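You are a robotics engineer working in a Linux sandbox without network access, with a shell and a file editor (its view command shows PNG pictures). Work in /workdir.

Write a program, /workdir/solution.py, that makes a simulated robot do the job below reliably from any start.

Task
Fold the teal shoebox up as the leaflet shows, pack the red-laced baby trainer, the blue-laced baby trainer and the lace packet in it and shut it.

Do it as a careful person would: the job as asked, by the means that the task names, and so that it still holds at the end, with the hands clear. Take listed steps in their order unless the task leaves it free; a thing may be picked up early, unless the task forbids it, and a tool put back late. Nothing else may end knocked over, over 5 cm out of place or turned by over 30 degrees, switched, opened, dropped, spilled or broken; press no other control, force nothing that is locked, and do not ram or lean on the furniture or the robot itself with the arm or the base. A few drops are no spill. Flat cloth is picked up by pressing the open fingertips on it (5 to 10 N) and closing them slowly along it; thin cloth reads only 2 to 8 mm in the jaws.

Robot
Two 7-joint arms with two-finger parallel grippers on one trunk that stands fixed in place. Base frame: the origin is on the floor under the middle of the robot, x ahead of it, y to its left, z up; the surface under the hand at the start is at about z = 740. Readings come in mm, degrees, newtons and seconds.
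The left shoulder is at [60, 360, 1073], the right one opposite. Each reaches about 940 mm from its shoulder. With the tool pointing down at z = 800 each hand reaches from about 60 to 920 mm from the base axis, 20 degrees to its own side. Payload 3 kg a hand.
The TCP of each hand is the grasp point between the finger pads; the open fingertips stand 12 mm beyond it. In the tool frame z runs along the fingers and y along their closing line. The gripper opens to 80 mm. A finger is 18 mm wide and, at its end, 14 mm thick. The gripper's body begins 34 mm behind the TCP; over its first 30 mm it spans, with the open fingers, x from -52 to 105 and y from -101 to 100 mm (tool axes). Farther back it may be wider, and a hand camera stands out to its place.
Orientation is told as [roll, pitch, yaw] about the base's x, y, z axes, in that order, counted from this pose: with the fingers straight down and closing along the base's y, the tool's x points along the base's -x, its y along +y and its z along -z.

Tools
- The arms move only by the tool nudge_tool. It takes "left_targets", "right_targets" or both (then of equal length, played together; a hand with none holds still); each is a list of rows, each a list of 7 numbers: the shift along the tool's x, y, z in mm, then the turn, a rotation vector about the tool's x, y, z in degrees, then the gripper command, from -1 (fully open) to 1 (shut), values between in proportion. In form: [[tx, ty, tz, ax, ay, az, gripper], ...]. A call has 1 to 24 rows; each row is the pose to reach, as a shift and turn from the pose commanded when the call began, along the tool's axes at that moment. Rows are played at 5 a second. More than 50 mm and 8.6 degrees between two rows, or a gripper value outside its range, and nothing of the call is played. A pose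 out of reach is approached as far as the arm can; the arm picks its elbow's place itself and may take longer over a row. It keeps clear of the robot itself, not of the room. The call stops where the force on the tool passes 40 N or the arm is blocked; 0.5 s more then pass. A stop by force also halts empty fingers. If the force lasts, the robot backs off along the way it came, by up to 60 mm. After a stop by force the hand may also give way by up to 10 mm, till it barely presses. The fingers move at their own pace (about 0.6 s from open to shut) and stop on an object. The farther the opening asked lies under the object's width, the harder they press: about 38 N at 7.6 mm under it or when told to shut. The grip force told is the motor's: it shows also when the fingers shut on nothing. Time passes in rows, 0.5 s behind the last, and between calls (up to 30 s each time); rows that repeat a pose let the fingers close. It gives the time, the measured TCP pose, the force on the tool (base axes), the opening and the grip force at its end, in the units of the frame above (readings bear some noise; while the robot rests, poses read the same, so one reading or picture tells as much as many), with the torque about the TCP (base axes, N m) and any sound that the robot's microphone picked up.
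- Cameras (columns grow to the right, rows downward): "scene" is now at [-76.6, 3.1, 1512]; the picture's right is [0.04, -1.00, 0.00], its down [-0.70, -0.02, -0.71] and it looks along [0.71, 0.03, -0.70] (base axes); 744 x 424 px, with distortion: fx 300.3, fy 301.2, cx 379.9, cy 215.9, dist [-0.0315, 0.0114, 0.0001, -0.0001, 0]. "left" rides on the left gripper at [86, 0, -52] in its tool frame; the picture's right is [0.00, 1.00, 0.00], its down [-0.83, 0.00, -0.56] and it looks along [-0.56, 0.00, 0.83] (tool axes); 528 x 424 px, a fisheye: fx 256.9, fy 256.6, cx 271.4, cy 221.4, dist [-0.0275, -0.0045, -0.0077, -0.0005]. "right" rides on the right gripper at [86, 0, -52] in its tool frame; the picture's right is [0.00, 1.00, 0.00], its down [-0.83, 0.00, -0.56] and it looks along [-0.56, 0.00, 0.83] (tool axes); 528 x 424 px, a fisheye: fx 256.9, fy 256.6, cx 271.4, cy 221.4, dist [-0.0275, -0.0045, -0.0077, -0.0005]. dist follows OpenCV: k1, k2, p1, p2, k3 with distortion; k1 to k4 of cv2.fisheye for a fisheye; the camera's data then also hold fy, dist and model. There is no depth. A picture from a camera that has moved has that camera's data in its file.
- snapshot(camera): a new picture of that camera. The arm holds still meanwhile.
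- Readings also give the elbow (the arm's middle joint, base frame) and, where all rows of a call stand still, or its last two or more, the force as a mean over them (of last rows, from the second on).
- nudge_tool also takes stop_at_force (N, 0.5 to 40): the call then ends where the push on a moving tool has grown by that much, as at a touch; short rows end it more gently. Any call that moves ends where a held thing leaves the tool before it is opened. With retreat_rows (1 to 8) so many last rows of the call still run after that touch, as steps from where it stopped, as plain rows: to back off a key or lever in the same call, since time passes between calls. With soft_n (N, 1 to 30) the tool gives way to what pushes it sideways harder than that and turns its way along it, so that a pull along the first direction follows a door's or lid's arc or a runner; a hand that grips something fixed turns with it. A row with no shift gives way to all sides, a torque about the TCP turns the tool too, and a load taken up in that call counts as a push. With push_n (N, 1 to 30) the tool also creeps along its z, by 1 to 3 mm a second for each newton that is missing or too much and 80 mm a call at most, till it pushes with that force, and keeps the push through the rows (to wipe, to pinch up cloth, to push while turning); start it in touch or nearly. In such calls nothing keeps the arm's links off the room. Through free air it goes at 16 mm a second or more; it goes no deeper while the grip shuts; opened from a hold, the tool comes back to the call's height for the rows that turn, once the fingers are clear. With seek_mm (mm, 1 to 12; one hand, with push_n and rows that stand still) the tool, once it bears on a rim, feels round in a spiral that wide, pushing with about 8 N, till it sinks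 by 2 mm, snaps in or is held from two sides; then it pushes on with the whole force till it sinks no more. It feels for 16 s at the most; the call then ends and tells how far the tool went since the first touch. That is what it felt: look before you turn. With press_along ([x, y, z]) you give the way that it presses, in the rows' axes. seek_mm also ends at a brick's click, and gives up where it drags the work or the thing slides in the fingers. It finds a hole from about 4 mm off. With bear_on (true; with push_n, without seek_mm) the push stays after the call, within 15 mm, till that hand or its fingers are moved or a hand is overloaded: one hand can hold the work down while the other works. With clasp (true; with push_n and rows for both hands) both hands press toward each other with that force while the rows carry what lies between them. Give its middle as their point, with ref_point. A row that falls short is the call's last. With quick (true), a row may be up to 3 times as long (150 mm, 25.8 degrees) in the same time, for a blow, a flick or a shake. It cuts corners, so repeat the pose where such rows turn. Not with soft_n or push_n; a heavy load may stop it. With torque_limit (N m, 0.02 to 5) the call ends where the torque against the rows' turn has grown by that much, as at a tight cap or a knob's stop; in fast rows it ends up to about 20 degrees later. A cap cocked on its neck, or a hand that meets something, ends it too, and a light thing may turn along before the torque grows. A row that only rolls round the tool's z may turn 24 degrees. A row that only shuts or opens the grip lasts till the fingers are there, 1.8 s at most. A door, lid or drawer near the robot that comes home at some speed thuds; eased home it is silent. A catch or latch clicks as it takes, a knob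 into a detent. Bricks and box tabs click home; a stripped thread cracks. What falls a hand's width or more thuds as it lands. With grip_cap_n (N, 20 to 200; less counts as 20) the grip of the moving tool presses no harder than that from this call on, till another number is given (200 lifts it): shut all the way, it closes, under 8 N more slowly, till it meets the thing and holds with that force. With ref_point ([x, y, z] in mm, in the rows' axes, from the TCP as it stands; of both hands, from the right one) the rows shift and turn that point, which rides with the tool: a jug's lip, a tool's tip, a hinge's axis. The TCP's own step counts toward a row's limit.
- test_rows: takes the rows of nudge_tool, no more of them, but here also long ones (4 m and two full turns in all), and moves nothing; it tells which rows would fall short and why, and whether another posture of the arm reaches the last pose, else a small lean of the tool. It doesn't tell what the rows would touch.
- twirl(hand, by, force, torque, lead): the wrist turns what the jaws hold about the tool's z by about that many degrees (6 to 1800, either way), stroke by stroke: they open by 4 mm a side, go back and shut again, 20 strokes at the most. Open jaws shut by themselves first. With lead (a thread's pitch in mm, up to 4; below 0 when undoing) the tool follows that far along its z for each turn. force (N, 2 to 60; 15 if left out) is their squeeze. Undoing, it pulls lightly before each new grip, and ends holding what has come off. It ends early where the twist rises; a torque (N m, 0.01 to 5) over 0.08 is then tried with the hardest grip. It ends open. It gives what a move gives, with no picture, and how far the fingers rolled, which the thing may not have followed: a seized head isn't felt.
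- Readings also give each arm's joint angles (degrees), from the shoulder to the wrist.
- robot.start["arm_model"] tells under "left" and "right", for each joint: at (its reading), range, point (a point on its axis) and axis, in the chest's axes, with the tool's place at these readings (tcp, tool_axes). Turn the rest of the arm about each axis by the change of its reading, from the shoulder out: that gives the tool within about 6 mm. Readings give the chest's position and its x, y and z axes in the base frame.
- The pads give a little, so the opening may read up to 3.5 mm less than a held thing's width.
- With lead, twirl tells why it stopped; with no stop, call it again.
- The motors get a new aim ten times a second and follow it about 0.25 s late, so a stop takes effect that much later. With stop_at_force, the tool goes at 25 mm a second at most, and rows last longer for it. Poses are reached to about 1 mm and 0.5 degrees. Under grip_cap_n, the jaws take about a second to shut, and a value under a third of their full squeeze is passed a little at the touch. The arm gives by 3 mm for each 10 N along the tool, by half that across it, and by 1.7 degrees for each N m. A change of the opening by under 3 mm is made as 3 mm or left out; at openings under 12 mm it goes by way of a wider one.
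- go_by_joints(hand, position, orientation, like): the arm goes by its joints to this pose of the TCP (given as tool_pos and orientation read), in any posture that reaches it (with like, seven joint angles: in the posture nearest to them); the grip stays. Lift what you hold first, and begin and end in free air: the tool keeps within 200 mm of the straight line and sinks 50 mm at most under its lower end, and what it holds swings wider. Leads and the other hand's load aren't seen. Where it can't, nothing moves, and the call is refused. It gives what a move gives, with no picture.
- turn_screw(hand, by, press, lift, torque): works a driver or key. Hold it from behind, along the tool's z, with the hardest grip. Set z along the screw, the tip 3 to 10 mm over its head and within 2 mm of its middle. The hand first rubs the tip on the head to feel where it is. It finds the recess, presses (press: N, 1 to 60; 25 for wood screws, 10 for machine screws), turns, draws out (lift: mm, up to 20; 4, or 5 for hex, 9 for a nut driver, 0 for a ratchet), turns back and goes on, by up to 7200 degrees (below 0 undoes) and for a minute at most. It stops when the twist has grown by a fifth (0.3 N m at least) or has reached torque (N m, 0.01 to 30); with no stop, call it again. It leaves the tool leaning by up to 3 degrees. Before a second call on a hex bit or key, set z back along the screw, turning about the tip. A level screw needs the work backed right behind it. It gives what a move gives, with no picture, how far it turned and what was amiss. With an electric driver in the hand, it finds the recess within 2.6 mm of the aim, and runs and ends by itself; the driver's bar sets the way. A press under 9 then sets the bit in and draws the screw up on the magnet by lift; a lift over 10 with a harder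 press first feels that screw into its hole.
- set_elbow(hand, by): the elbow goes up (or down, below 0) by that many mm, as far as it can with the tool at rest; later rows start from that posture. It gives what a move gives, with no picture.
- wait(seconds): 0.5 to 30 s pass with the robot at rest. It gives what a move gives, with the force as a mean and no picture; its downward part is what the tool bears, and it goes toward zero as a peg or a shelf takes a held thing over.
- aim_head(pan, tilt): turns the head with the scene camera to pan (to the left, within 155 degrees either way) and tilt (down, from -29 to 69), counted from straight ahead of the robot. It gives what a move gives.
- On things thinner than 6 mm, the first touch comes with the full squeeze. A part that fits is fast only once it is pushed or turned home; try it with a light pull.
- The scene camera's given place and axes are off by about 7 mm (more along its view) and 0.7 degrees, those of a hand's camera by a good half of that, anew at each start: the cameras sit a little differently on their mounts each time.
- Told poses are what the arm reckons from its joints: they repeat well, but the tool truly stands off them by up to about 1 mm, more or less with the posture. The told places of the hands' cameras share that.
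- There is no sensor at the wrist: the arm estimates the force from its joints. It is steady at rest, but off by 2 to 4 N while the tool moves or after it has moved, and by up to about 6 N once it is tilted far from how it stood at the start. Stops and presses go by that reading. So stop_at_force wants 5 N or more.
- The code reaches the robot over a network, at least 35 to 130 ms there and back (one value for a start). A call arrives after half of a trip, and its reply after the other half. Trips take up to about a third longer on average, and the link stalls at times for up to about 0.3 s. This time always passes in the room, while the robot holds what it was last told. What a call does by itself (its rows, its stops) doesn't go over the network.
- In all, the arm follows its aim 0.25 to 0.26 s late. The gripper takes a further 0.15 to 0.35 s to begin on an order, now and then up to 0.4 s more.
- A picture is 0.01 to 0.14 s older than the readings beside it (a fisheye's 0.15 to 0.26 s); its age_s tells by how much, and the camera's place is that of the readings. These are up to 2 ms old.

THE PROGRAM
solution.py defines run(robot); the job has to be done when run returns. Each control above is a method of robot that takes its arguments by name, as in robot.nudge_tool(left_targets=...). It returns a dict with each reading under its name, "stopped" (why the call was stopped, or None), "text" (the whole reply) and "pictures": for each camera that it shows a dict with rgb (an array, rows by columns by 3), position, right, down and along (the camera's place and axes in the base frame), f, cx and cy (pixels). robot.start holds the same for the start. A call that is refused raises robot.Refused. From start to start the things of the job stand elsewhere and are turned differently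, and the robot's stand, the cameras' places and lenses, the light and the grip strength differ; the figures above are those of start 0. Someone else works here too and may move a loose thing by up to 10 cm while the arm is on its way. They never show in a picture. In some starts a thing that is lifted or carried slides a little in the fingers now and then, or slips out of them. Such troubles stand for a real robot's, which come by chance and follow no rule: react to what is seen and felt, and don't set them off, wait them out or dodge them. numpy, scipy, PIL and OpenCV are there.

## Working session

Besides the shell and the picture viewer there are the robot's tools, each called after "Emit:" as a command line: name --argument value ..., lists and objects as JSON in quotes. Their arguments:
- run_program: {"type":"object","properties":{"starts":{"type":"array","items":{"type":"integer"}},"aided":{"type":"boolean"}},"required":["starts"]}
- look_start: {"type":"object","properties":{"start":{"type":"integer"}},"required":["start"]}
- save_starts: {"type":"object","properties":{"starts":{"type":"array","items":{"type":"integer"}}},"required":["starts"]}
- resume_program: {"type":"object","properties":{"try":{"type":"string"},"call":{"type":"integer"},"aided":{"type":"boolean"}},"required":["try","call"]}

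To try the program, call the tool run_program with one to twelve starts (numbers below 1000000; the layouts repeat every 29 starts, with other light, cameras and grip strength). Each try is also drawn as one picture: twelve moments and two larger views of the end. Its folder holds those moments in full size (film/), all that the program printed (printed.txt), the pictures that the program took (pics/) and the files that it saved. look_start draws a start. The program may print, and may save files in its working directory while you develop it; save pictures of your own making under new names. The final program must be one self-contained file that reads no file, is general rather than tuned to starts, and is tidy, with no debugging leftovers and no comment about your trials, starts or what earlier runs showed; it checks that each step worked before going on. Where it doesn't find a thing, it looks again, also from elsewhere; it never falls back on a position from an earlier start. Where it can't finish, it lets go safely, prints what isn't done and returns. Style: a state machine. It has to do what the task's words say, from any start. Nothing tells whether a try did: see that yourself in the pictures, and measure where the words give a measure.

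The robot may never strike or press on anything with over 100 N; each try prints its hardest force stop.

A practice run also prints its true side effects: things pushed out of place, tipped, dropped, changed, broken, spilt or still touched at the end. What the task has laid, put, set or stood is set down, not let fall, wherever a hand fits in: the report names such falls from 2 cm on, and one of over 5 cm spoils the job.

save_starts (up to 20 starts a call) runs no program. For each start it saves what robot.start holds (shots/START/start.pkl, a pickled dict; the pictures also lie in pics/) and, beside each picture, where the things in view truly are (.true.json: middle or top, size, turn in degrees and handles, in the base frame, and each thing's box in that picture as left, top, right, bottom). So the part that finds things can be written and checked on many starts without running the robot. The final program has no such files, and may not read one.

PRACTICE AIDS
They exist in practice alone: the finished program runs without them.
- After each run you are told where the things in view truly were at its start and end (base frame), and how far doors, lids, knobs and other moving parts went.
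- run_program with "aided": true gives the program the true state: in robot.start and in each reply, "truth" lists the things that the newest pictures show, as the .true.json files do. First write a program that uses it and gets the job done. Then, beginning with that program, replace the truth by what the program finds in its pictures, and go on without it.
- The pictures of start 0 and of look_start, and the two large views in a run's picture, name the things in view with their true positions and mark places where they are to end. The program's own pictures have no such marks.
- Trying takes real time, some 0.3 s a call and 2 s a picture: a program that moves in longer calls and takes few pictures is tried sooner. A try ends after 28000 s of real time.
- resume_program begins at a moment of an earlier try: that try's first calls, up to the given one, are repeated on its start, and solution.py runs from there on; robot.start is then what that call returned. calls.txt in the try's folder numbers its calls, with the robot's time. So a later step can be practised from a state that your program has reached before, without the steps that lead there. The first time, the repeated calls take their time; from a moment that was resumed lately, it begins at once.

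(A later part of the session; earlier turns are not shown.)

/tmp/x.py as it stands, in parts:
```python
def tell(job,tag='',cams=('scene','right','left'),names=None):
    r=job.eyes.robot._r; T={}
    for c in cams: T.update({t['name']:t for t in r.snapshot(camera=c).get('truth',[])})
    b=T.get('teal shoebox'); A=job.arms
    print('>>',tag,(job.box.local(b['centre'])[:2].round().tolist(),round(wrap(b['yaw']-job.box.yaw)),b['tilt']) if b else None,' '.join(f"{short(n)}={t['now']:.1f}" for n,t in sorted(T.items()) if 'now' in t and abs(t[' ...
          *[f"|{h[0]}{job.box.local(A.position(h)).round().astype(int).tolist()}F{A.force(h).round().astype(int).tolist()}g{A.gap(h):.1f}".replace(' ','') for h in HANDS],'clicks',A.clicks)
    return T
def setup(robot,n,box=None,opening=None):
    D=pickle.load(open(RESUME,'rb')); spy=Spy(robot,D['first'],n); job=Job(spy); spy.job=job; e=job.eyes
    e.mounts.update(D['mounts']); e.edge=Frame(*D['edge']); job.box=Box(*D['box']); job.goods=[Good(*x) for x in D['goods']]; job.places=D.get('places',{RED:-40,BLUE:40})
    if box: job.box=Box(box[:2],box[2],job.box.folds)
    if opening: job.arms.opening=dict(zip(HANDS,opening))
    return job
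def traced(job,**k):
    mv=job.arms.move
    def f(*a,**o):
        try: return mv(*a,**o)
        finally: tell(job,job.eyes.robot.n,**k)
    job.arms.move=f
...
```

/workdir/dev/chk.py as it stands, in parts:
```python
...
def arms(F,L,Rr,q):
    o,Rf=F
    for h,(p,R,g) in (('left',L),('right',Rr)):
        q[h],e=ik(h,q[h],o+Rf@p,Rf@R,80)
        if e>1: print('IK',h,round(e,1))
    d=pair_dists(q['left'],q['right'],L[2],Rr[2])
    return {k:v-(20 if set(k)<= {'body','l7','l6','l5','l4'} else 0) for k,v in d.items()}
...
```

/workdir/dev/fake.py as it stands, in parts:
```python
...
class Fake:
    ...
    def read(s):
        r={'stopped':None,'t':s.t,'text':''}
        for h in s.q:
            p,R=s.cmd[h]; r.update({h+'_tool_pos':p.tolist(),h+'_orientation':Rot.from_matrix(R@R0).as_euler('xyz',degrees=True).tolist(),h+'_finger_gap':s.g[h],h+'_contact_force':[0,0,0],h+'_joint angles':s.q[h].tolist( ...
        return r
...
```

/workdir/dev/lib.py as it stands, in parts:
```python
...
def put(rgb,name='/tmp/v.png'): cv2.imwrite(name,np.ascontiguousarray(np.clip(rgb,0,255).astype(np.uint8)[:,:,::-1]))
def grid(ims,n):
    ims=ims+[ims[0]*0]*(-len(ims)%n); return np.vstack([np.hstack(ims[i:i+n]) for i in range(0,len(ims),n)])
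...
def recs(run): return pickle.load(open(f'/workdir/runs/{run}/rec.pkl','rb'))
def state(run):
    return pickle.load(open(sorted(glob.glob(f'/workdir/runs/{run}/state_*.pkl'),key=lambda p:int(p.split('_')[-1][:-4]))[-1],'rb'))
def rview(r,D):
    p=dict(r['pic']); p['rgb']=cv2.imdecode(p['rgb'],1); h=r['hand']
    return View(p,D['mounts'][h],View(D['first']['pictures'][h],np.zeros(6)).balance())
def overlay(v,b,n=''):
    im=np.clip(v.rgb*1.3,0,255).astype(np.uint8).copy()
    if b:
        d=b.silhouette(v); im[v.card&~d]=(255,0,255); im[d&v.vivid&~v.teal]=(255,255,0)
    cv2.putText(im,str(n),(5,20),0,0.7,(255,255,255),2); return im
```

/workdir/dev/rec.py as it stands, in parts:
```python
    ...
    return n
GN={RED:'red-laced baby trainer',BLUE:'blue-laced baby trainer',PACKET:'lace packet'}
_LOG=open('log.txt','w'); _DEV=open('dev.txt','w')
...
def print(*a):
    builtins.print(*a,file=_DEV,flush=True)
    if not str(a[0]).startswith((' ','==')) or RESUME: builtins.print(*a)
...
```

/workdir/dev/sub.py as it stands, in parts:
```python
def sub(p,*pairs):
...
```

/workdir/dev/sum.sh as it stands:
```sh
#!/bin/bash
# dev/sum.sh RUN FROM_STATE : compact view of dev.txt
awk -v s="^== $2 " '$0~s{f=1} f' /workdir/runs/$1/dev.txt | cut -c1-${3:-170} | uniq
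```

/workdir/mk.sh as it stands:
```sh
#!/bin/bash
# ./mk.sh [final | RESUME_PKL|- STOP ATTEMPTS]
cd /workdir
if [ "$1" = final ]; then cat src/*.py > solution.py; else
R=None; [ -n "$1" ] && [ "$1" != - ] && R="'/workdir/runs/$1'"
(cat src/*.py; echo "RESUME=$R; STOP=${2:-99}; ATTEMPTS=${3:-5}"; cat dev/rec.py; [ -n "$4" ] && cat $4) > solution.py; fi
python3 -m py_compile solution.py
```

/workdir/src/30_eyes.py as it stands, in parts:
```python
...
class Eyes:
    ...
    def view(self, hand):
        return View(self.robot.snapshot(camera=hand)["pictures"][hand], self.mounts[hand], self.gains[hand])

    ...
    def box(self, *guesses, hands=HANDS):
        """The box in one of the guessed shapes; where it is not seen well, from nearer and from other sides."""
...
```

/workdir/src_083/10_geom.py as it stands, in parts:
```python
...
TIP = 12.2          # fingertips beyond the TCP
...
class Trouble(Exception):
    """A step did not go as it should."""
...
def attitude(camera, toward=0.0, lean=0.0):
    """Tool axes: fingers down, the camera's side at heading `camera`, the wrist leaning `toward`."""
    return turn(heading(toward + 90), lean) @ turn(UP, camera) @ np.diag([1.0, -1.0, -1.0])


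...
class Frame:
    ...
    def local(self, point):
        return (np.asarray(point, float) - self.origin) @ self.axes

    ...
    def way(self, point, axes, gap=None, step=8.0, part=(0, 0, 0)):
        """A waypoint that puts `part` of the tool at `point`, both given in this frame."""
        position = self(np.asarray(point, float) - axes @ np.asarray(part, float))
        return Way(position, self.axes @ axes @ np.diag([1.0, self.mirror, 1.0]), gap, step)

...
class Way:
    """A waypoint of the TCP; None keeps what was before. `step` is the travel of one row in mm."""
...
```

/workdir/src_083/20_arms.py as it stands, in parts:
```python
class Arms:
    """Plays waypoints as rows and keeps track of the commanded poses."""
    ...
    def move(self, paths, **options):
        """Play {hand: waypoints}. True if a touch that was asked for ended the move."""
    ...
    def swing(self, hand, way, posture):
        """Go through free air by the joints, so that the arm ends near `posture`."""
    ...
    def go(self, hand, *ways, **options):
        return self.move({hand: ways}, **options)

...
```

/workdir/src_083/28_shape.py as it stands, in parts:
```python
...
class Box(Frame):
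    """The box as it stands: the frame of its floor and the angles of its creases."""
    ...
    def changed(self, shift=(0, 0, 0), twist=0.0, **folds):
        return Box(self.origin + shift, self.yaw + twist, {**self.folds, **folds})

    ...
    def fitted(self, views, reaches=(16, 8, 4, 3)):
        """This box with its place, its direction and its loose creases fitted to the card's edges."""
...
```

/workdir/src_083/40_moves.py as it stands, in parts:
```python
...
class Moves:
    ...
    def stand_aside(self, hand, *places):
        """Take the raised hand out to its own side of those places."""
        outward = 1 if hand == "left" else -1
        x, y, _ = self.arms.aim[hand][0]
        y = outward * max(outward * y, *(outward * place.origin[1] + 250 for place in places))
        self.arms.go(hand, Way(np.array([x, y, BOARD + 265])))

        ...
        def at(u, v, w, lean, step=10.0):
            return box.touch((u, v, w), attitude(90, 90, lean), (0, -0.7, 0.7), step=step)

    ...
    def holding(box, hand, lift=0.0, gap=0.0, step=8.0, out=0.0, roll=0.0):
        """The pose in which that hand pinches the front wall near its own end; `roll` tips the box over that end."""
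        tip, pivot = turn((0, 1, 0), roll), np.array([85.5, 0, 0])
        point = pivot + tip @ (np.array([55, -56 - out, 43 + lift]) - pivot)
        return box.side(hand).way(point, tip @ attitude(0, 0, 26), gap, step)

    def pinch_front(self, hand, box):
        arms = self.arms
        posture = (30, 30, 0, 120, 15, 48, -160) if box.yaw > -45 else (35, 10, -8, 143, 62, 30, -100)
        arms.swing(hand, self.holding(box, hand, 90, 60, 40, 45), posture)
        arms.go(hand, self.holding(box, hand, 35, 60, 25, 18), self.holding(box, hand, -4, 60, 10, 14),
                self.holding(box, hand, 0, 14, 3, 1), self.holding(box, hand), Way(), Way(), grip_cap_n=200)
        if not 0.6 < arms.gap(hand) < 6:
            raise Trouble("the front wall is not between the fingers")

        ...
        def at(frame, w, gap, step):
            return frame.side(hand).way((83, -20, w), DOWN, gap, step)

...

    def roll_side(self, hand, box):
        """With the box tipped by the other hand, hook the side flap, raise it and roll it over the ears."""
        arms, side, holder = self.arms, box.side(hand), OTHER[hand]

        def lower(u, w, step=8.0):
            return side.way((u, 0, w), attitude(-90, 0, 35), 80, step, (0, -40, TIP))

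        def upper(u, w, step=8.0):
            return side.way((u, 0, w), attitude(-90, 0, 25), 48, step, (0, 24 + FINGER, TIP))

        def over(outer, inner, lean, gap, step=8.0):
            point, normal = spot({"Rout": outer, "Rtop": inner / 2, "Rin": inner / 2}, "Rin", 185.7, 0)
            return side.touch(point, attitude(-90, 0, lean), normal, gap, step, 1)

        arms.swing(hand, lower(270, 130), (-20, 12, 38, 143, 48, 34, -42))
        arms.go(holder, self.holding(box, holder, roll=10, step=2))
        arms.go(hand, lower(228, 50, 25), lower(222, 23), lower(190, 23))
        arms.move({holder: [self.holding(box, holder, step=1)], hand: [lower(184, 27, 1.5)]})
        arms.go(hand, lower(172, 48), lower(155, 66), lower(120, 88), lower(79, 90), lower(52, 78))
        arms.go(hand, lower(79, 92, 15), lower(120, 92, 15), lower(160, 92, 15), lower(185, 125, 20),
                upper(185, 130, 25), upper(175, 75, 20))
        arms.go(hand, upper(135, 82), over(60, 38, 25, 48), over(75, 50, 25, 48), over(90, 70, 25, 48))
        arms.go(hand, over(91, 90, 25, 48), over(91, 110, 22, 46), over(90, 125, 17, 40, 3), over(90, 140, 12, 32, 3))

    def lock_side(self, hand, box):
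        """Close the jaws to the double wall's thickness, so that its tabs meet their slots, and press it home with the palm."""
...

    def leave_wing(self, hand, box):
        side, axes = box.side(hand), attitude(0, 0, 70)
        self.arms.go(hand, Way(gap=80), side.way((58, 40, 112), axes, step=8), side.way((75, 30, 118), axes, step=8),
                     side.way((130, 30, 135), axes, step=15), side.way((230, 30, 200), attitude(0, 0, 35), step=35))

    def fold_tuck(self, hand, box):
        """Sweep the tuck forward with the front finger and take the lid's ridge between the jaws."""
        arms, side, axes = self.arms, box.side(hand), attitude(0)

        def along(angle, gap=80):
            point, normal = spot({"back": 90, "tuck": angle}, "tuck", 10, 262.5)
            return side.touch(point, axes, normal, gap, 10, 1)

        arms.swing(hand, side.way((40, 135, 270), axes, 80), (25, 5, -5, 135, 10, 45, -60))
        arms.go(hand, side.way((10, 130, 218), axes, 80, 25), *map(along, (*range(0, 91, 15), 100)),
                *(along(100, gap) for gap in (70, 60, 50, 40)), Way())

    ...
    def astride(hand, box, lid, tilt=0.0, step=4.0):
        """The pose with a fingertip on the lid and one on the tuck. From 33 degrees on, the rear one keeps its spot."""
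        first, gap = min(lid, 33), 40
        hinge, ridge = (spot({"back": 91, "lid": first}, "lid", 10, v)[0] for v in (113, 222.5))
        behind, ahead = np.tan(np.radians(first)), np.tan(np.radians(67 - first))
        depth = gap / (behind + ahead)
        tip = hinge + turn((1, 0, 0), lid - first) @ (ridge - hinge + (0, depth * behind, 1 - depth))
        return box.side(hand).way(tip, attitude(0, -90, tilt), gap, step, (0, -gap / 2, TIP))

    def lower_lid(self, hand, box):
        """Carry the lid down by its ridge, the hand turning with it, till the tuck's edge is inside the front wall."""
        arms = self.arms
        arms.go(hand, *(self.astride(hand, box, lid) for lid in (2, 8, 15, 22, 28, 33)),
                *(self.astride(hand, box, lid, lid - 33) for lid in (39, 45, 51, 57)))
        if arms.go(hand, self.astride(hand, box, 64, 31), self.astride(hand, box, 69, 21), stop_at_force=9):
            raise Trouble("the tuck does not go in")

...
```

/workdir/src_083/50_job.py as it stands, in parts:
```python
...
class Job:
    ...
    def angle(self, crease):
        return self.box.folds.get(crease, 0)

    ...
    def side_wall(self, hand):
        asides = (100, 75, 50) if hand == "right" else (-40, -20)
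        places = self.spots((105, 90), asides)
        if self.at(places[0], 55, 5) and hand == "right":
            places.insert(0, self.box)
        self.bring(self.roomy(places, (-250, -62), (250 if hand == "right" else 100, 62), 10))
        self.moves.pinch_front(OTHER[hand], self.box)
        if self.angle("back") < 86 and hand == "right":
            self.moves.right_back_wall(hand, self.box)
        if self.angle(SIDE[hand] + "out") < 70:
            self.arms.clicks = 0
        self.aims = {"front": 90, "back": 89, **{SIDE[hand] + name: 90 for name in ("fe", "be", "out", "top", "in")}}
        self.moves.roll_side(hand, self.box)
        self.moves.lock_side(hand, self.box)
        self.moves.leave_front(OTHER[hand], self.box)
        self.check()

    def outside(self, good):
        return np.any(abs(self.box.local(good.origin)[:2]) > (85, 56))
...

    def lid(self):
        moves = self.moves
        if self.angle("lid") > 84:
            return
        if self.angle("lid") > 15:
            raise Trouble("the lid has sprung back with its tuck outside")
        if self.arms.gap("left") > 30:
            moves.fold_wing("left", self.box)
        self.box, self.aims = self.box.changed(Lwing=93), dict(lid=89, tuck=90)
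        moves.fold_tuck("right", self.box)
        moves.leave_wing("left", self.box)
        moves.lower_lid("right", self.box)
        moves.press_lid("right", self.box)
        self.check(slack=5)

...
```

```bash
cd /workdir; dev/sum.sh 084_start48 11 150 | head -12; ls runs/084_start48/state_4*; grep -n "" runs/084_start48/log.txt | tail -32 | head -27 | cut -d: -f2-; echo; dev/sum.sh 084_start50 0 200 | grep -v TEXT | head -28
```

```text
== 11 fold the wings in call 422 t721  
  box 441 [554. -14.] -87.4 ('err', [0.7, -1.6], -0.4) m0.053 back=91/89 lid=-1/1 tuck=5/3 Lwing=170/172 Rwing=92/92
== 12 shut the lid call 442 t765  
  box 458 [573. -15.] -87.7 ('err', [-1.0, -1.7], 0.3) m0.040 lid=51/50 tuck=47/44 back=91 Lwing=93/99 Rwing=29/92
  TROUBLE at 458 ('l', [-142.0, -13.0, 264.0], [1.0, 0.0, -1.0], 80.0, [20, 4, 5, 123, 0, 53, -64]) ('r', [138.0, -25.0, 265.0], [-0.0, 0.0, 1.0], 79.
Trying to shut the lid: the crease 'lid' is not folded far enough.
  box 464 [573. -14.] -87.7 ('err', [-0.9, -1.5], 0.3) m0.041 lid=51/50 tuck=46/44 back=91 Lwing=93/99 Rwing=31/92
== 12 shut the lid call 465 t807  
  TROUBLE at 465 ('l', [-139.0, 5.0, 265.0], [2.0, -0.0, -0.0], 80.0, [20, 6, 5, 120, -1, 54, -65]) ('r', [140.0, -5.0, 265.0], [0.0, 1.0, 1.0], 79.8,
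Trying to shut the lid: the lid has sprung back with its tuck outside.
  box 467 [573. -14.] -87.7 ('err', [-0.9, -1.4], 0.3) m0.049 lid=51/50 tuck=46/44 back=91 Lwing=93/99 Rwing=31/92
== 12 shut the lid call 468 t808  
runs/084_start48/state_422.pkl
runs/084_start48/state_442.pkl
runs/084_start48/state_465.pkl
runs/084_start48/state_468.pkl
runs/084_start48/state_471.pkl
runs/084_start48/state_474.pkl
432 nudge t742 r[0,56,268]F[0,1,0]g69.3
433 nudge t745 r[239,89,264]F[0,2,1]g69.3
434 go_by t747 l[-56,56,111]F[1,1,2]g5.2 r[210,130,150]F[2,1,0]g69.3
435 nudge t748 r[210,130,150]F[2,2,0]g80.0
436 nudge t753 r[63,77,112]F[2,1,1]g80.0
437 nudge t755 r[57,56,112]F[5,-2,0]g5.8
438 nudge t760 r[230,30,201]F[2,1,0]g79.8
439 go_by t762 l[-56,56,111]F[1,-2,1]g5.2 r[140,1,265]F[0,2,-1]g79.8
440 nudge t763 r[139,0,264]F[0,2,0]g79.8
442 wait t765 l[-59,53,111]F[1,-2,1]g5.2 r[133,-12,264]F[-1,2,0]g79.8
443 go_by t767 l[-60,53,111]F[2,0,1]g5.2 r[40,135,270]F[-1,-1,2]g79.8
444 nudge t768 r[40,135,270]F[-1,-1,2]g79.8
445 nudge t773 r[10,41,175]F[1,1,2]g40.3
446 nudge t778 l[-230,30,200]F[2,0,1]g80.0
447 nudge t783 r[10,-17,120]F[1,0,1]g40.0
448 nudge t785 r[10,-31,100]F[-1,2,1]g40.0
449 nudge t787 r[10,-37,87]F[0,1,1]g40.0
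450 nudge t790 r[11,-38,73]F[-1,-1,8]g39.4
451 nudge t791 r[11,-38,72]F[-2,-2,10]g39.4
452 nudge t794 r[240,-40,199]F[-1,1,-1]g79.8
453 go_by t796 l[-140,6,266]F[2,1,-2]g80.0 r[240,-40,199]F[0,0,0]g79.8
454 nudge t797 l[-140,7,264]F[1,1,-1]g80.0
455 go_by t798 l[-140,7,264]F[0,0,-1]g80.0 r[140,-7,264]F[0,0,1]g79.8
456 nudge t799 r[140,-7,265]F[0,0,1]g79.8
459 go_by t802 l[-142,-13,264]F[0,0,-1]g80.0 r[140,-6,265]F[0,1,1]g79.8
460 nudge t803 r[140,-5,265]F[0,1,1]g79.8
461 go_by t804 l[-141,6,265]F[1,-1,0]g80.0 r[140,-5,265]F[0,1,1]g79.8

== 0 find the blank call 1 t1  
  good 27 lace [ 469. -280.] 41 0 m0.7 ('err', [-0.8, -0.1], -1, 0)
  good 27 red- [706. 318.] 129 0 m0.4 ('err', [-2.2, -1.0], -1, 0)
  good 27 blue [ 692. -239.] 47 0 m0.5 ('err', [-0.2, -0.4], 2, 0)
  box 33 [539.  15.] -89.2 ('err', [-0.6, 0.1], -0.2) m0.009 
== 1 raise the front wall call 34 t42  ('edge', np.float64(396.8), 0.9, [(395.0, 1.0)], [[4.3, 0.8, 2.6, -0.1, 0.2, -0.0], [-0.4, 2.1, -3.5, 0.2, 0.2, -0.4]])
  box 90 [432. -30.] 0.9 ('err', [-0.7, 0.8], -0.1) m0.012 
  box 108 [433. -31.] 1.0 ('err', [-0.9, 0.3], 0.0) m0.012 front=64/63
== 2 raise the back wall call 109 t170 strokes 10 [([589, 16], -89), ([530, 5], -89), ([528, 1], -73), ([533, 2], -61), ([526, 2], -46), ([522, 1], -30), ([532, 6], -17), ([521, 2], -3), ([469, 13], -
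  box 133 [437. -34.] 0.8 ('err', [-0.7, -1.1], 0.8) m0.032 back=83/86 lid=15/11 tuck=7/17 Lbe=-14/-12 Rbe=-14/-12 front=62/58
== 3 fold the left ears in call 134 t221  
  box 146 [496. 102.] -89.0 ('err', [-0.7, 1.0], -0.0) m0.020 back=83 lid=9/11 tuck=17/17 Lbe=-11/-11 Rbe=-11/-12 front=65
  box 168 [495. 104.] -88.5 ('err', [-0.7, 1.5], 0.5) m0.049 front=58 back=65 Lfe=95/90 Lbe=91/85 lid=10/11 tuck=18/17 Rbe=-8/-9
== 4 fold the right ears in call 169 t295  
  box 191 [493. 102.] -89.3 ('err', [-0.9, 0.2], 0.7) m0.054 front=58 back=63 Rfe=94/91 Rbe=88/83 Lfe=95/90 Lbe=91/85 lid=11/10 tuck=18/17
== 5 roll and lock the right wall call 192 t344  
  box 224 [489. 102.] -88.7 ('err', [0.1, -0.5], 0.3) m0.036 back=89 Lfe=99/90 Lbe=92/85 lid=7/9 tuck=15/15
== 6 roll and lock the left wall call 225 t416  
  TROUBLE at 229 ('l', [-250.0, 9.0, 266.0], [2.0, -0.0, -0.0], 79.9, [11, -16, -10, 145, -3, 51, -86]) ('r', [54.0, -70.0, 72.0], [2.0, -1.0, 1.0], 59.5, [43, 24, 9, 132, 74, 12, -113])
Trying to roll and lock the left wall: the arm was stopped: stopped in row 7 (right hand): the force on the tool passed its limit at 52 N (the readings are from after the stop); the commanded pose is 
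  box 237 [500. 104.] -85.6 ('err', [-0.7, 0.2], 0.4) m0.045 back=88 Lfe=99/90 Lbe=95/85 lid=12/11 tuck=17/18
== 6 roll and lock the left wall call 238 t435  
  box 250 [499. -39.] -88.7 ('err', [-0.6, 0.3], 0.3) m0.059 back=84 Lfe=100/90 Lbe=95/85 lid=17/11 tuck=16/18
  TROUBLE at 253 ('l', [-140.0, 6.0, 264.0], [0.0, -1.0, -1.0], 79.9, [24, -2, 7, 130, 1, 51, -60]) ('r', [55.0, -56.0, 42.0], [3.0, -3.0, -2.0], 0.0, [28, 21, 7, 140, 78, 20, -132])
Trying to roll and lock the left wall: the front wall is not between the fingers.
  box 265 [544.  -4.] -74.7 ('err', [-0.7, 0.4], 0.3) m0.058 back=93 Lfe=100/90 Lbe=31/85 lid=12/14 tuck=14/23
== 6 roll and lock the left wall call 266 t484  
  TROUBLE at 270 ('l', [-241.0, 65.0, 265.0], [1.0, 0.0, 0.0], 79.9, [15, -4, -2, 133, 0, 51, -77]) ('r', [56.0, -69.0, 69.0], [1.0, -2.0, 2.0], 60.0, [31, 22, 0, 133, 60, 28, -129])
```

```bash
cd /workdir && cat > /tmp/a.py <<'E'
exec(open('/workdir/dev/lib.py').read())
run='084_start50'; D=state(run); last=None; ims=[]
for r in recs(run):
    t=r['T'].get('blue-laced baby trainer')
    if t and (last is None or np.linalg.norm(np.array(t['centre'])-last)>3): print(r['n'],t['centre'],t['yaw'],t['tilt']); last=np.array(t['centre'])
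    if r['n'] in (223,224,237,265): ims.append(cv2.resize(overlay(rview(r,D),None,r['n'])[80:380,110:430],None,fx=1.1,fy=1.1))
put(grid(ims,4))
E
python3 /tmp/a.py; sed -n '/^22[0-9] /p;/^23[0-3] /p' runs/084_start50/log.txt; sed -n '/^2[45][0-9] /p' runs/084_start50/log.txt | head -14
```

```text
2 [692.0, -239.0, 766.0] 45.0 0
321 [424.0, -5.0, 766.0] 173.0 0
220 nudge t411 l[-140,1,265]F[1,-1,0]g79.9
221 go_by t413 l[-140,1,265]F[0,0,0]g79.9 r[139,-2,265]F[2,-3,0]g24.0
222 nudge t414 r[141,-1,265]F[2,-2,-1]g79.7
225 wait t416 l[-141,7,265]F[0,-1,0]g79.9 r[140,1,265]F[2,-2,-1]g79.7
226 nudge t417 l[-251,8,266]F[2,-3,0]g79.9
227 go_by t419 l[-250,9,266]F[2,-2,0]g79.9 r[55,-101,132]F[3,-1,-1]g79.7
228 nudge t421 r[55,-101,133]F[3,-1,-1]g59.8
229 nudge t422 r[54,-70,72]F[2,-1,1]g59.5 STOP
230 nudge t425 r[85,-74,134]F[1,-1,0]g59.8
231 nudge t427 r[146,-73,264]F[3,-2,-3]g59.8
232 go_by t429 l[-250,9,266]F[2,0,0]g79.9 r[140,-3,265]F[0,-2,0]g59.8
233 nudge t430 r[140,-4,266]F[1,-1,0]g79.7
240 go_by t440 l[-249,9,265]F[0,-1,-1]g79.9 r[55,-102,132]F[1,-2,-1]g79.7
241 nudge t441 r[55,-101,134]F[1,-2,0]g59.8
242 nudge t444 r[54,-56,43]F[2,-2,0]g1.9
243 nudge t449 r[194,-67,43]F[2,-3,-1]g1.9
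244 nudge t452 r[336,-110,190]F[1,-3,0]g55.9
245 go_by t454 l[-249,9,265]F[0,0,-1]g79.9 r[283,-20,265]F[0,-1,0]g55.9
246 nudge t456 r[282,-19,265]F[1,-2,0]g79.9
247 go_by t458 l[2,2,265]F[0,-1,-1]g79.9 r[282,-19,265]F[0,-1,0]g79.9
248 nudge t459 l[3,2,265]F[0,0,-1]g79.9
251 go_by t462 l[-140,6,264]F[0,0,-1]g79.9 r[55,-101,133]F[2,-3,1]g79.9
252 nudge t464 r[55,-101,133]F[2,-2,1]g60.0
253 nudge t467 r[55,-56,42]F[3,-3,-2]g0.0
254 nudge t470 r[86,-56,105]F[1,-1,-1]g0.0
255 nudge t472 r[146,-57,265]F[2,-3,-1]g0.0
```

View /tmp/v.png

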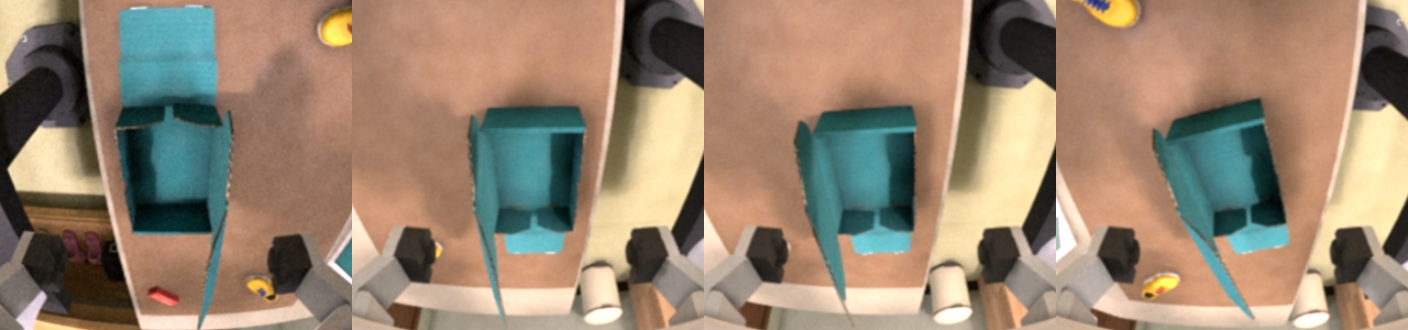

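```bash
cd /workdir && grep -n "def hand_boxes" -B8 -A8 dev/kin.py | cut -c1-220; for d in runs/08[34]_* runs/077_* runs/076_*; do echo -n "$(basename $d) "; awk '/^== 2 /{f=1} /^== 3 /{f=0} f' $d/dev.txt | grep "box" | tail -1 | grep -o "back=[^ ]* lid=[^ ]* tuck=[^ ]*" | sed 's/=[-0-9]*\//=/g' | tr '\n' ';'; done; echo
cat > /tmp/e.py <<'E'
def run(robot):
    job=setup(robot,225); m=job.moves; A=job.arms; b=job.box; A.opening={'left':80,'right':80}
    N=('lid','tuck','back'); t=lambda s: tell(job,s,cams=('scene',),names=N)
    m.stand_aside('left',b); t('before')
    A.swing('right',m.holding(b,'right',90,60,40,45),(35, 10, -8, 143, 62, 30, -100)); t('swung')
    A.go('right',m.holding(b,'right',62,60,25,31)); t('half')
    A.go('right',m.holding(b,'right',35,60,25,18)); tell(job,'low',cams=('scene','left'),names=N)
E
cat dev/trace.py /tmp/e.py > /tmp/x.py; ./mk.sh 084_start50/state_225.pkl 99 1 /tmp/x.py
```

```text
15-    for _ in range(it):
16-        t,Rt,P,Ax=fk(h,q)
17-        e=np.r_[(p-t)/300, Rot.from_matrix(R@Rt.T).as_rotvec()]
18-        if np.linalg.norm(e)<1e-4: break
19-        J=np.vstack([np.cross(Ax,t-P).T/300,Ax.T])
20-        e*=min(1,0.3/np.linalg.norm(e))
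21-        q=np.clip(q+np.degrees(J.T@np.linalg.solve(J@J.T+1e-4*np.eye(6),e)),lo,hi)
22-    return q, np.linalg.norm(p-fk(h,q)[0])
23:def hand_boxes(gap):
24-    g=gap/2; B=[]
25-    for s in (1,-1):
26-        B+= [('tip',(0,s*(g+6.2),3.5),(9,6.2,8.7),1),('fmid',(0,s*(g+14),-11),(10,6,6),1),('fbase',(0,s*(g+18),-25),(11,7.5,9),1)]
27-    B+=[('body',(0,0,-68),(20,100,34),10),('body',(0,0,-76),(31,40,24),10),('block',(-41,0,-61),(11,16,19),1),('cam',(92,0,-62),(16,15,16),6),('cam',(55,0,-80),(28,5,12),4),
28-        ('l7',(0,0,-130),(44,44,30),28),('l7',(0,-60,-133),(24,32,21),12),('l6',(0,0,-205),(46,46,52),42)]
29-    return B
30-def sd_box(P,c,hs,r):
31-    d=np.abs(P-np.array(c))-(np.array(hs)-r)
083_start37 back=85 lid=3 tuck=9;083_start38 back=85 lid=5 tuck=8;083_start40 back=84 lid=4 tuck=10;083_start42 back=85 lid=4 tuck=10;083_start43 back=84 lid=2 tuck=10;083_start45 back=86 lid=2 tuck=9;083_start47 back=84 lid=2 tuck=2;084_start48 back=88 lid=4 tuck=8;084_start50 back=86 lid=11 tuck=17;084_start52 back=86 lid=2 tuck=4;084_start53 back=84 lid=1 tuck=1;084_start54 back=86 lid=4 tuck=8;084_start56 back=88 lid=2 tuck=5;084_start57 back=84 lid=2 tuck=16;077_start12 back=88 lid=2 tuck=10;077_start17 back=86 lid=4 tuck=11;077_start4 back=87 lid=3 tuck=9;077_start7 back=83 lid=1 tuck=1;076_start1 back=86 lid=1 tuck=1;076_start10 back=84 lid=2 tuck=1;076_start15 back=85 lid=3 tuck=3;076_start20 back=83 lid=1 tuck=1;076_start26 back=87 lid=3 tuck=4;076_start6 back=87 lid=4 tuck=1;
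```

Emit:
resume_program --try "084_start50" --call 225 --aided true

```text
start 50: the program ran to its end; ended at 423 s after 10 calls; force stops 0; side effects: none; picture: runs/085_start50/film.png
truly, at the start (base frame, mm): teal shoebox middle [540.0, 15.0, 747.0], turned -89.0 degrees; red-laced baby trainer middle [708.0, 317.0, 766.0], turned 130.0 degrees; teal shoebox inside top [544.0, 15.0, 748.0], turned -89.0 degrees; blue-laced baby trainer middle [692.0, -239.0, 766.0], turned 45.0 degrees; lace packet middle [468.0, -281.0, 755.0], turned 42.0 degrees; teal shoebox left inner wall middle [539.0, 190.0, 747.0], turned to -0.0 degrees (shut 90.0, open 0.0); teal shoebox left wall top middle [539.0, 160.0, 747.0], turned to -0.0 degrees (shut 90.0, open 0.0); teal shoebox left outer wall middle [539.0, 129.0, 747.0], turned to 0.0 degrees (shut 90.0, open 0.0); teal shoebox left front ear middle [456.0, 122.0, 747.0], turned to -0.0 degrees (shut 90.0, open 0.0); teal shoebox left back ear middle [622.0, 123.0, 747.0], turned to 0.0 degrees (shut 90.0, open 0.0); teal shoebox front wall middle [456.0, 14.0, 747.0], turned to 0.0 degrees (shut 90.0, open 0.0); teal shoebox left lid wing middle [709.0, 115.0, 747.0], turned to 0.0 degrees (shut 90.0, open 0.0); teal shoebox back wall middle [625.0, 15.0, 747.0], turned to -0.0 degrees (shut 90.0, open 0.0); packing kit board middle [615.0, 15.0, 743.0], turned -89.0 degrees; teal shoebox lid middle [708.0, 16.0, 747.0], turned to 0.0 degrees (shut 90.0, open 0.0); teal shoebox right inner wall middle [542.0, -161.0, 747.0], turned to -0.0 degrees (shut 90.0, open 0.0)
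truly, at the end (base frame, mm): teal shoebox middle [496.0, 104.0, 747.0], turned -88.0 degrees; red-laced baby trainer middle [709.0, 317.0, 766.0], turned 130.0 degrees; teal shoebox inside top [500.0, 104.0, 748.0], turned -88.0 degrees; blue-laced baby trainer middle [693.0, -239.0, 766.0], turned 45.0 degrees; lace packet middle [469.0, -281.0, 755.0], turned 42.0 degrees; teal shoebox front wall middle [440.0, 102.0, 775.0], turned to 89.9 degrees (shut 90.0, open 0.0); teal shoebox right wall top middle [500.0, 20.0, 804.0], turned to 87.7 degrees (shut 90.0, open 0.0); teal shoebox right inner wall middle [500.0, 23.0, 776.0], turned to 91.6 degrees (shut 90.0, open 0.0); teal shoebox right outer wall middle [500.0, 18.0, 776.0], turned to 89.5 degrees (shut 90.0, open 0.0); teal shoebox right back ear middle [533.0, 22.0, 775.0], turned to 89.5 degrees (shut 90.0, open 0.0); teal shoebox right lid wing middle [550.0, 7.0, 860.0], turned to 1.3 degrees (shut 90.0, open 0.0); teal shoebox lid middle [547.0, 106.0, 858.0], turned to 11.5 degrees (shut 90.0, open 0.0); teal shoebox left front ear middle [462.0, 186.0, 774.0], turned to 90.2 degrees (shut 90.0, open 0.0); teal shoebox back wall middle [554.0, 106.0, 776.0], turned to 87.2 degrees (shut 90.0, open 0.0); teal shoebox tuck flap middle [527.0, 105.0, 935.0], turned to 17.6 degrees (shut 90.0, open 0.0); teal shoebox left back ear middle [526.0, 191.0, 775.0], turned to 84.9 degrees (shut 90.0, open 0.0)
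truly, parts that move: teal shoebox left inner wall turns from 90 (shut) to 0 (open) degrees: -0 at the start, -0 to 1.8 on the way, 0 at the end; teal shoebox left wall top turns from 90 (shut) to 0 (open) degrees: -0 at the start, -0.1 to 1 on the way, -0 at the end; teal shoebox left outer wall turns from 90 (shut) to 0 (open) degrees: 0 at the start, -3.8 to 9.9 on the way, 0.7 at the end; teal shoebox left front ear turns from 90 (shut) to 0 (open) degrees: -0 at the start, -0 to 172 on the way, 90.2 at the end; teal shoebox left back ear turns from 90 (shut) to 0 (open) degrees: 0 at the start, -29.3 to 161.6 on the way, 84.9 at the end; teal shoebox front wall turns from 90 (shut) to 0 (open) degrees: 0 at the start, 0 to 126.3 on the way, 89.9 at the end; teal shoebox left lid wing turns from 90 (shut) to 0 (open) degrees: 0 at the start, 0 to 0 on the way, -0 at the end; teal shoebox back wall turns from 90 (shut) to 0 (open) degrees: -0 at the start, -0.1 to 154.5 on the way, 87.2 at the end
>> before ([-0.0, -0.0], 0, 0) back=87.1 lid=8.9 tuck=15.0 |l[-250,9,265]F[1,-2,0]g79.9 |r[140,2,265]F[2,-2,-2]g79.7 clicks 0
>> swung ([-2.0, 7.0], 1, 0) back=87.2 lid=11.5 tuck=17.6 |l[-251,9,265]F[2,-2,0]g79.9 |r[55,-101,133]F[2,-2,-1]g59.8 clicks 0
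>> half ([-2.0, 7.0], 1, 0) back=87.2 lid=11.5 tuck=17.6 |l[-251,9,265]F[2,-2,0]g79.9 |r[55,-87,105]F[0,-1,0]g59.8 clicks 0
>> low ([-2.0, 7.0], 1, 0) back=87.2 lid=11.5 tuck=17.6 |l[-251,9,265]F[2,-1,1]g79.9 |r[55,-74,78]F[2,-1,0]g59.8 clicks 0
```

```bash
cd /workdir && python3 - <<'E'
import sys; sys.path.insert(0,'dev')
from sub import sub
sub('src/40_moves.py',('''        arms.swing(hand, self.holding(box, hand, 90, 60, 40, 45), posture)
        arms.go(hand, self.holding(box, hand, 35, 60, 25, 18), self.holding(box, hand, -4, 60, 10, 14),
                self.holding(box, hand, 0, 14, 3, 1), self.holding(box, hand), Way(), Way(), grip_cap_n=200)
''','''        arms.swing(hand, self.holding(box, hand, 200, 60, 40, 60), posture)
        arms.go(hand, self.holding(box, hand, 90, 60, 35, 55), self.holding(box, hand, 40, 60, 25, 16), grip_cap_n=200)
        if arms.go(hand, self.holding(box, hand, 20, 60, 5, 14), stop_at_force=10):
            raise Trouble("a finger has come down on the front wall")
        arms.go(hand, self.holding(box, hand, -4, 60, 10, 14), self.holding(box, hand, 0, 14, 3, 1), self.holding(box, hand),
                Way(), Way())
'''),
('''    def roll_side(self''','''    def right_lid(self, hand, box):
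        """Bend a lid that leans over the box backward, so that it comes to rest upright."""
        side = box.side(hand)

        def tip(u, v, w, step):
            return side.way((u, v, w), attitude(0, 0, 45), 0, step, (0, 0, TIP))

        self.arms.swing(hand, tip(220, -20, 190, 40), (-5, 15, 12, 135, 58, 40, -125))
        self.arms.go(hand, tip(120, -20, 176, 30), tip(60, -15, 176, 20), tip(60, 69, 174, 10), Way(), Way(),
                     tip(60, 0, 176, 12), tip(220, -20, 190, 30))

    def roll_side(self'''))
sub('src/50_job.py',('''        self.moves.lock_side(hand, self.box)
''','''        self.moves.lock_side(hand, self.box)
        if self.angle("lid") > 6:
            self.moves.right_lid(hand, self.box)
            self.box = self.box.changed(lid=1)
'''))
E
cat > /tmp/e.py <<'E'
def run(robot):
    job=setup(robot,442); m=job.moves; A=job.arms; A.opening['left']=0; b=job.box
    N=('lid','tuck','Lwing','back'); t=lambda s: tell(job,s,cams=('scene',),names=N)
    t('0'); m.fold_tuck('right',b); t('tuck'); m.leave_wing('left',b); t('left')
    S=lambda *a,**k: m.astride('right',b,*a,**k)
    A.go('right',S(2)); t(2)
    A.go('right',S(8),S(15)); t(15)
    A.go('right',S(22),S(28),S(33)); t(33)
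    A.go('right',S(39,6),S(45,12)); t(45)
    A.go('right',S(51,18),S(57,24)); t(57)
E
cat dev/trace.py /tmp/e.py > /tmp/x.py; ./mk.sh 084_start48/state_442.pkl 99 1 /tmp/x.py
```

```text
(no output)
```

Emit:
resume_program --try "084_start48" --call 442 --aided true

```text
start 48: the program ran to its end; ended at 788 s after 17 calls; force stops 1, the hardest at 40 N; side effects: baby box lid is still touched; baby box flap is still touched; picture: runs/086_start48/film.png
truly, at the start (base frame, mm): teal shoebox middle [586.0, 13.0, 747.0], turned -90.0 degrees; red-laced baby trainer middle [766.0, 211.0, 766.0], turned -68.0 degrees; teal shoebox inside top [590.0, 13.0, 748.0], turned -90.0 degrees; blue-laced baby trainer middle [791.0, -260.0, 766.0], turned 22.0 degrees; lace packet middle [659.0, -284.0, 755.0], turned -16.0 degrees; teal shoebox right inner wall middle [585.0, -163.0, 747.0], turned to -0.0 degrees (shut 90.0, open 0.0); teal shoebox right wall top middle [585.0, -133.0, 747.0], turned to -0.0 degrees (shut 90.0, open 0.0); teal shoebox left inner wall middle [587.0, 188.0, 747.0], turned to -0.0 degrees (shut 90.0, open 0.0); teal shoebox right front ear middle [503.0, -95.0, 747.0], turned to -0.0 degrees (shut 90.0, open 0.0); teal shoebox left wall top middle [587.0, 158.0, 747.0], turned to -0.0 degrees (shut 90.0, open 0.0); teal shoebox right outer wall middle [586.0, -102.0, 747.0], turned to 0.0 degrees (shut 90.0, open 0.0); teal shoebox left outer wall middle [587.0, 127.0, 747.0], turned to 0.0 degrees (shut 90.0, open 0.0); teal shoebox left front ear middle [504.0, 121.0, 747.0], turned to -0.0 degrees (shut 90.0, open 0.0); teal shoebox left back ear middle [670.0, 120.0, 747.0], turned to 0.0 degrees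 (shut 90.0, open 0.0); teal shoebox right back ear middle [669.0, -96.0, 747.0], turned to 0.0 degrees (shut 90.0, open 0.0); teal shoebox left lid wing middle [757.0, 110.0, 747.0], turned to 0.0 degrees (shut 90.0, open 0.0)
truly, at the end (base frame, mm): teal shoebox middle [564.0, -13.0, 747.0], turned -87.0 degrees; red-laced baby trainer middle [564.0, 35.0, 768.0], turned -94.0 degrees; teal shoebox inside top [568.0, -13.0, 748.0], turned -87.0 degrees; blue-laced baby trainer middle [567.0, -63.0, 768.0], turned -77.0 degrees; lace packet middle [571.0, -16.0, 757.0], turned -88.0 degrees; teal shoebox tuck flap middle [512.0, -15.0, 832.0], turned to 95.8 degrees (shut 90.0, open 0.0); teal shoebox lid middle [570.0, -12.0, 830.0], turned to 60.6 degrees (shut 90.0, open 0.0); teal shoebox front wall middle [508.0, -15.0, 775.0], turned to 90.0 degrees (shut 90.0, open 0.0); teal shoebox right lid wing middle [562.0, -90.0, 812.0], turned to 92.5 degrees (shut 90.0, open 0.0); teal shoebox right wall top middle [568.0, -96.0, 804.0], turned to 87.9 degrees (shut 90.0, open 0.0); teal shoebox left lid wing middle [556.0, 60.0, 812.0], turned to 103.3 degrees (shut 90.0, open 0.0); teal shoebox right front ear middle [536.0, -98.0, 774.0], turned to 89.5 degrees (shut 90.0, open 0.0); teal shoebox right inner wall middle [568.0, -94.0, 776.0], turned to 91.6 degrees (shut 90.0, open 0.0); teal shoebox right outer wall middle [568.0, -99.0, 776.0], turned to 89.5 degrees (shut 90.0, open 0.0); teal shoebox left wall top middle [560.0, 71.0, 804.0], turned to 88.0 degrees (shut 90.0, open 0.0); teal shoebox left front ear middle [529.0, 69.0, 774.0], turned to 89.5 degrees (shut 90.0, open 0.0)
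truly, parts that move: teal shoebox right inner wall turns from 90 (shut) to 0 (open) degrees: -0 at the start, -0 to 105.2 on the way, 91.6 at the end; teal shoebox right wall top turns from 90 (shut) to 0 (open) degrees: -0 at the start, -0.1 to 95.8 on the way, 87.9 at the end; teal shoebox left inner wall turns from 90 (shut) to 0 (open) degrees: -0 at the start, -0 to 105.6 on the way, 92.3 at the end; teal shoebox right front ear turns from 90 (shut) to 0 (open) degrees: -0 at the start, -0 to 172 on the way, 89.5 at the end; teal shoebox left wall top turns from 90 (shut) to 0 (open) degrees: -0 at the start, -0.1 to 103.5 on the way, 88 at the end; teal shoebox right outer wall turns from 90 (shut) to 0 (open) degrees: 0 at the start, -3 to 90.5 on the way, 89.5 at the end; teal shoebox left outer wall turns from 90 (shut) to 0 (open) degrees: 0 at the start, -2.3 to 90.5 on the way, 89.6 at the end; teal shoebox left front ear turns from 90 (shut) to 0 (open) degrees: -0 at the start, -0 to 172 on the way, 89.5 at the end
>> 0 ([-2.0, -1.0], 0, 0) back=89.3 Lwing=172.0 tuck=3.1 |l[-59,53,111]F[1,-2,1]g5.2 |r[133,-12,264]F[-1,2,0]g79.8 clicks 0
>> tuck ([-1.0, 0.0], 1, 0) back=89.6 Lwing=172.0 tuck=99.1 |l[-59,53,111]F[1,0,1]g5.2 |r[10,42,175]F[2,0,2]g40.3 clicks 0
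>> left ([-1.0, 8.0], -1, 0) back=89.6 Lwing=103.5 lid=5.3 tuck=94.2 |l[-230,30,200]F[1,-3,0]g80.0 |r[10,41,175]F[0,0,0]g40.3 clicks 0
>> 2 ([-1.0, 8.0], -1, 0) back=89.9 Lwing=103.4 lid=12.1 tuck=104.6 |l[-230,30,201]F[1,-2,0]g80.0 |r[10,30,163]F[0,1,1]g40.3 clicks 0
>> 15 ([-1.0, 8.0], -1, 0) back=91.3 Lwing=103.4 lid=20.0 tuck=103.6 |l[-230,30,201]F[1,-2,0]g80.0 |r[10,12,152]F[1,2,1]g40.6 clicks 0
>> 33 ([-0.0, 7.0], -1, 0) back=91.3 Lwing=103.4 lid=36.6 tuck=101.9 |l[-230,30,201]F[1,-3,0]g80.0 |r[10,-6,134]F[0,-1,2]g40.0 clicks 0
>> 45 ([-0.0, 7.0], -1, 0) back=91.3 Lwing=103.3 lid=48.0 tuck=100.6 |l[-229,30,201]F[1,-2,0]g80.0 |r[10,-20,119]F[-1,1,2]g40.0 clicks 0
>> 57 ([-0.0, 10.0], 0, 0) Lwing=103.3 lid=60.5 tuck=95.8 |l[-230,30,201]F[1,-2,0]g80.0 |r[10,-31,101]F[0,0,2]g40.0 clicks 0
```

```bash
cd /workdir && python3 - <<'E'
import sys; sys.path.insert(0,'dev')
from sub import sub
sub('src/40_moves.py',(('    def leave_wing(self','    def fold_tuck'),'''    def leave_wing(self, hand, box):
        """Open the jaws slowly, the rear finger backing the lid against the wing's spring. The jaws lag by a row."""
        side, axes = box.side(hand), attitude(0, 0, 70)
        self.arms.go(hand, Way(gap=13), Way(), *(side.way((56, 55 - gap / 2 + 5, 112), axes, gap) for gap in range(17, 46, 4)),
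                     Way(gap=80), Way())
        self.arms.go(hand, side.way((75, 30, 118), axes, step=8), side.way((130, 30, 135), axes, step=15),
                     side.way((230, 30, 200), attitude(0, 0, 35), step=35))

'''),
('(0, depth * behind, 1 - depth))','(0, depth * behind + 1.5, 1 - depth))'))
sub('src/50_job.py',('''    def lid(self):
''','''    def glance(self, **folds):
        """Follow a small slide of the box with the left camera, from where it is."""
        seen = self.box.changed(**folds).fitted([self.eyes.view("left")])
        if self.at(seen, 16, 8):
            self.box = Box(seen.origin, seen.yaw, self.box.folds)

    def lid(self):
'''),('''        moves.lower_lid("right", self.box)
''','''        self.glance(lid=1, tuck=100, Lwing=103)
        moves.lower_lid("right", self.box)
'''))
E
cat > /tmp/e.py <<'E'
def run(robot):
    job=setup(robot,442); m=job.moves; A=job.arms; A.opening['left']=0
    traced(job,cams=('scene',),names=('lid','tuck','Lwing'))
    g=job.glance
    def gl(**k):
        b=job.box; g(**k); print('glance',b.local(job.box.origin).round(1),round(job.box.yaw-b.yaw,1))
    job.glance=gl
    p=m.press_lid
    def pr(*a):
        A.move=lambda *a,**k: Arms.move(A,*a,**k); p(*a)
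    m.press_lid=pr
    job.lid()
E
cat dev/trace.py /tmp/e.py > /tmp/x.py; ./mk.sh 084_start48/state_442.pkl 99 1 /tmp/x.py
```

```text
(no output)
```

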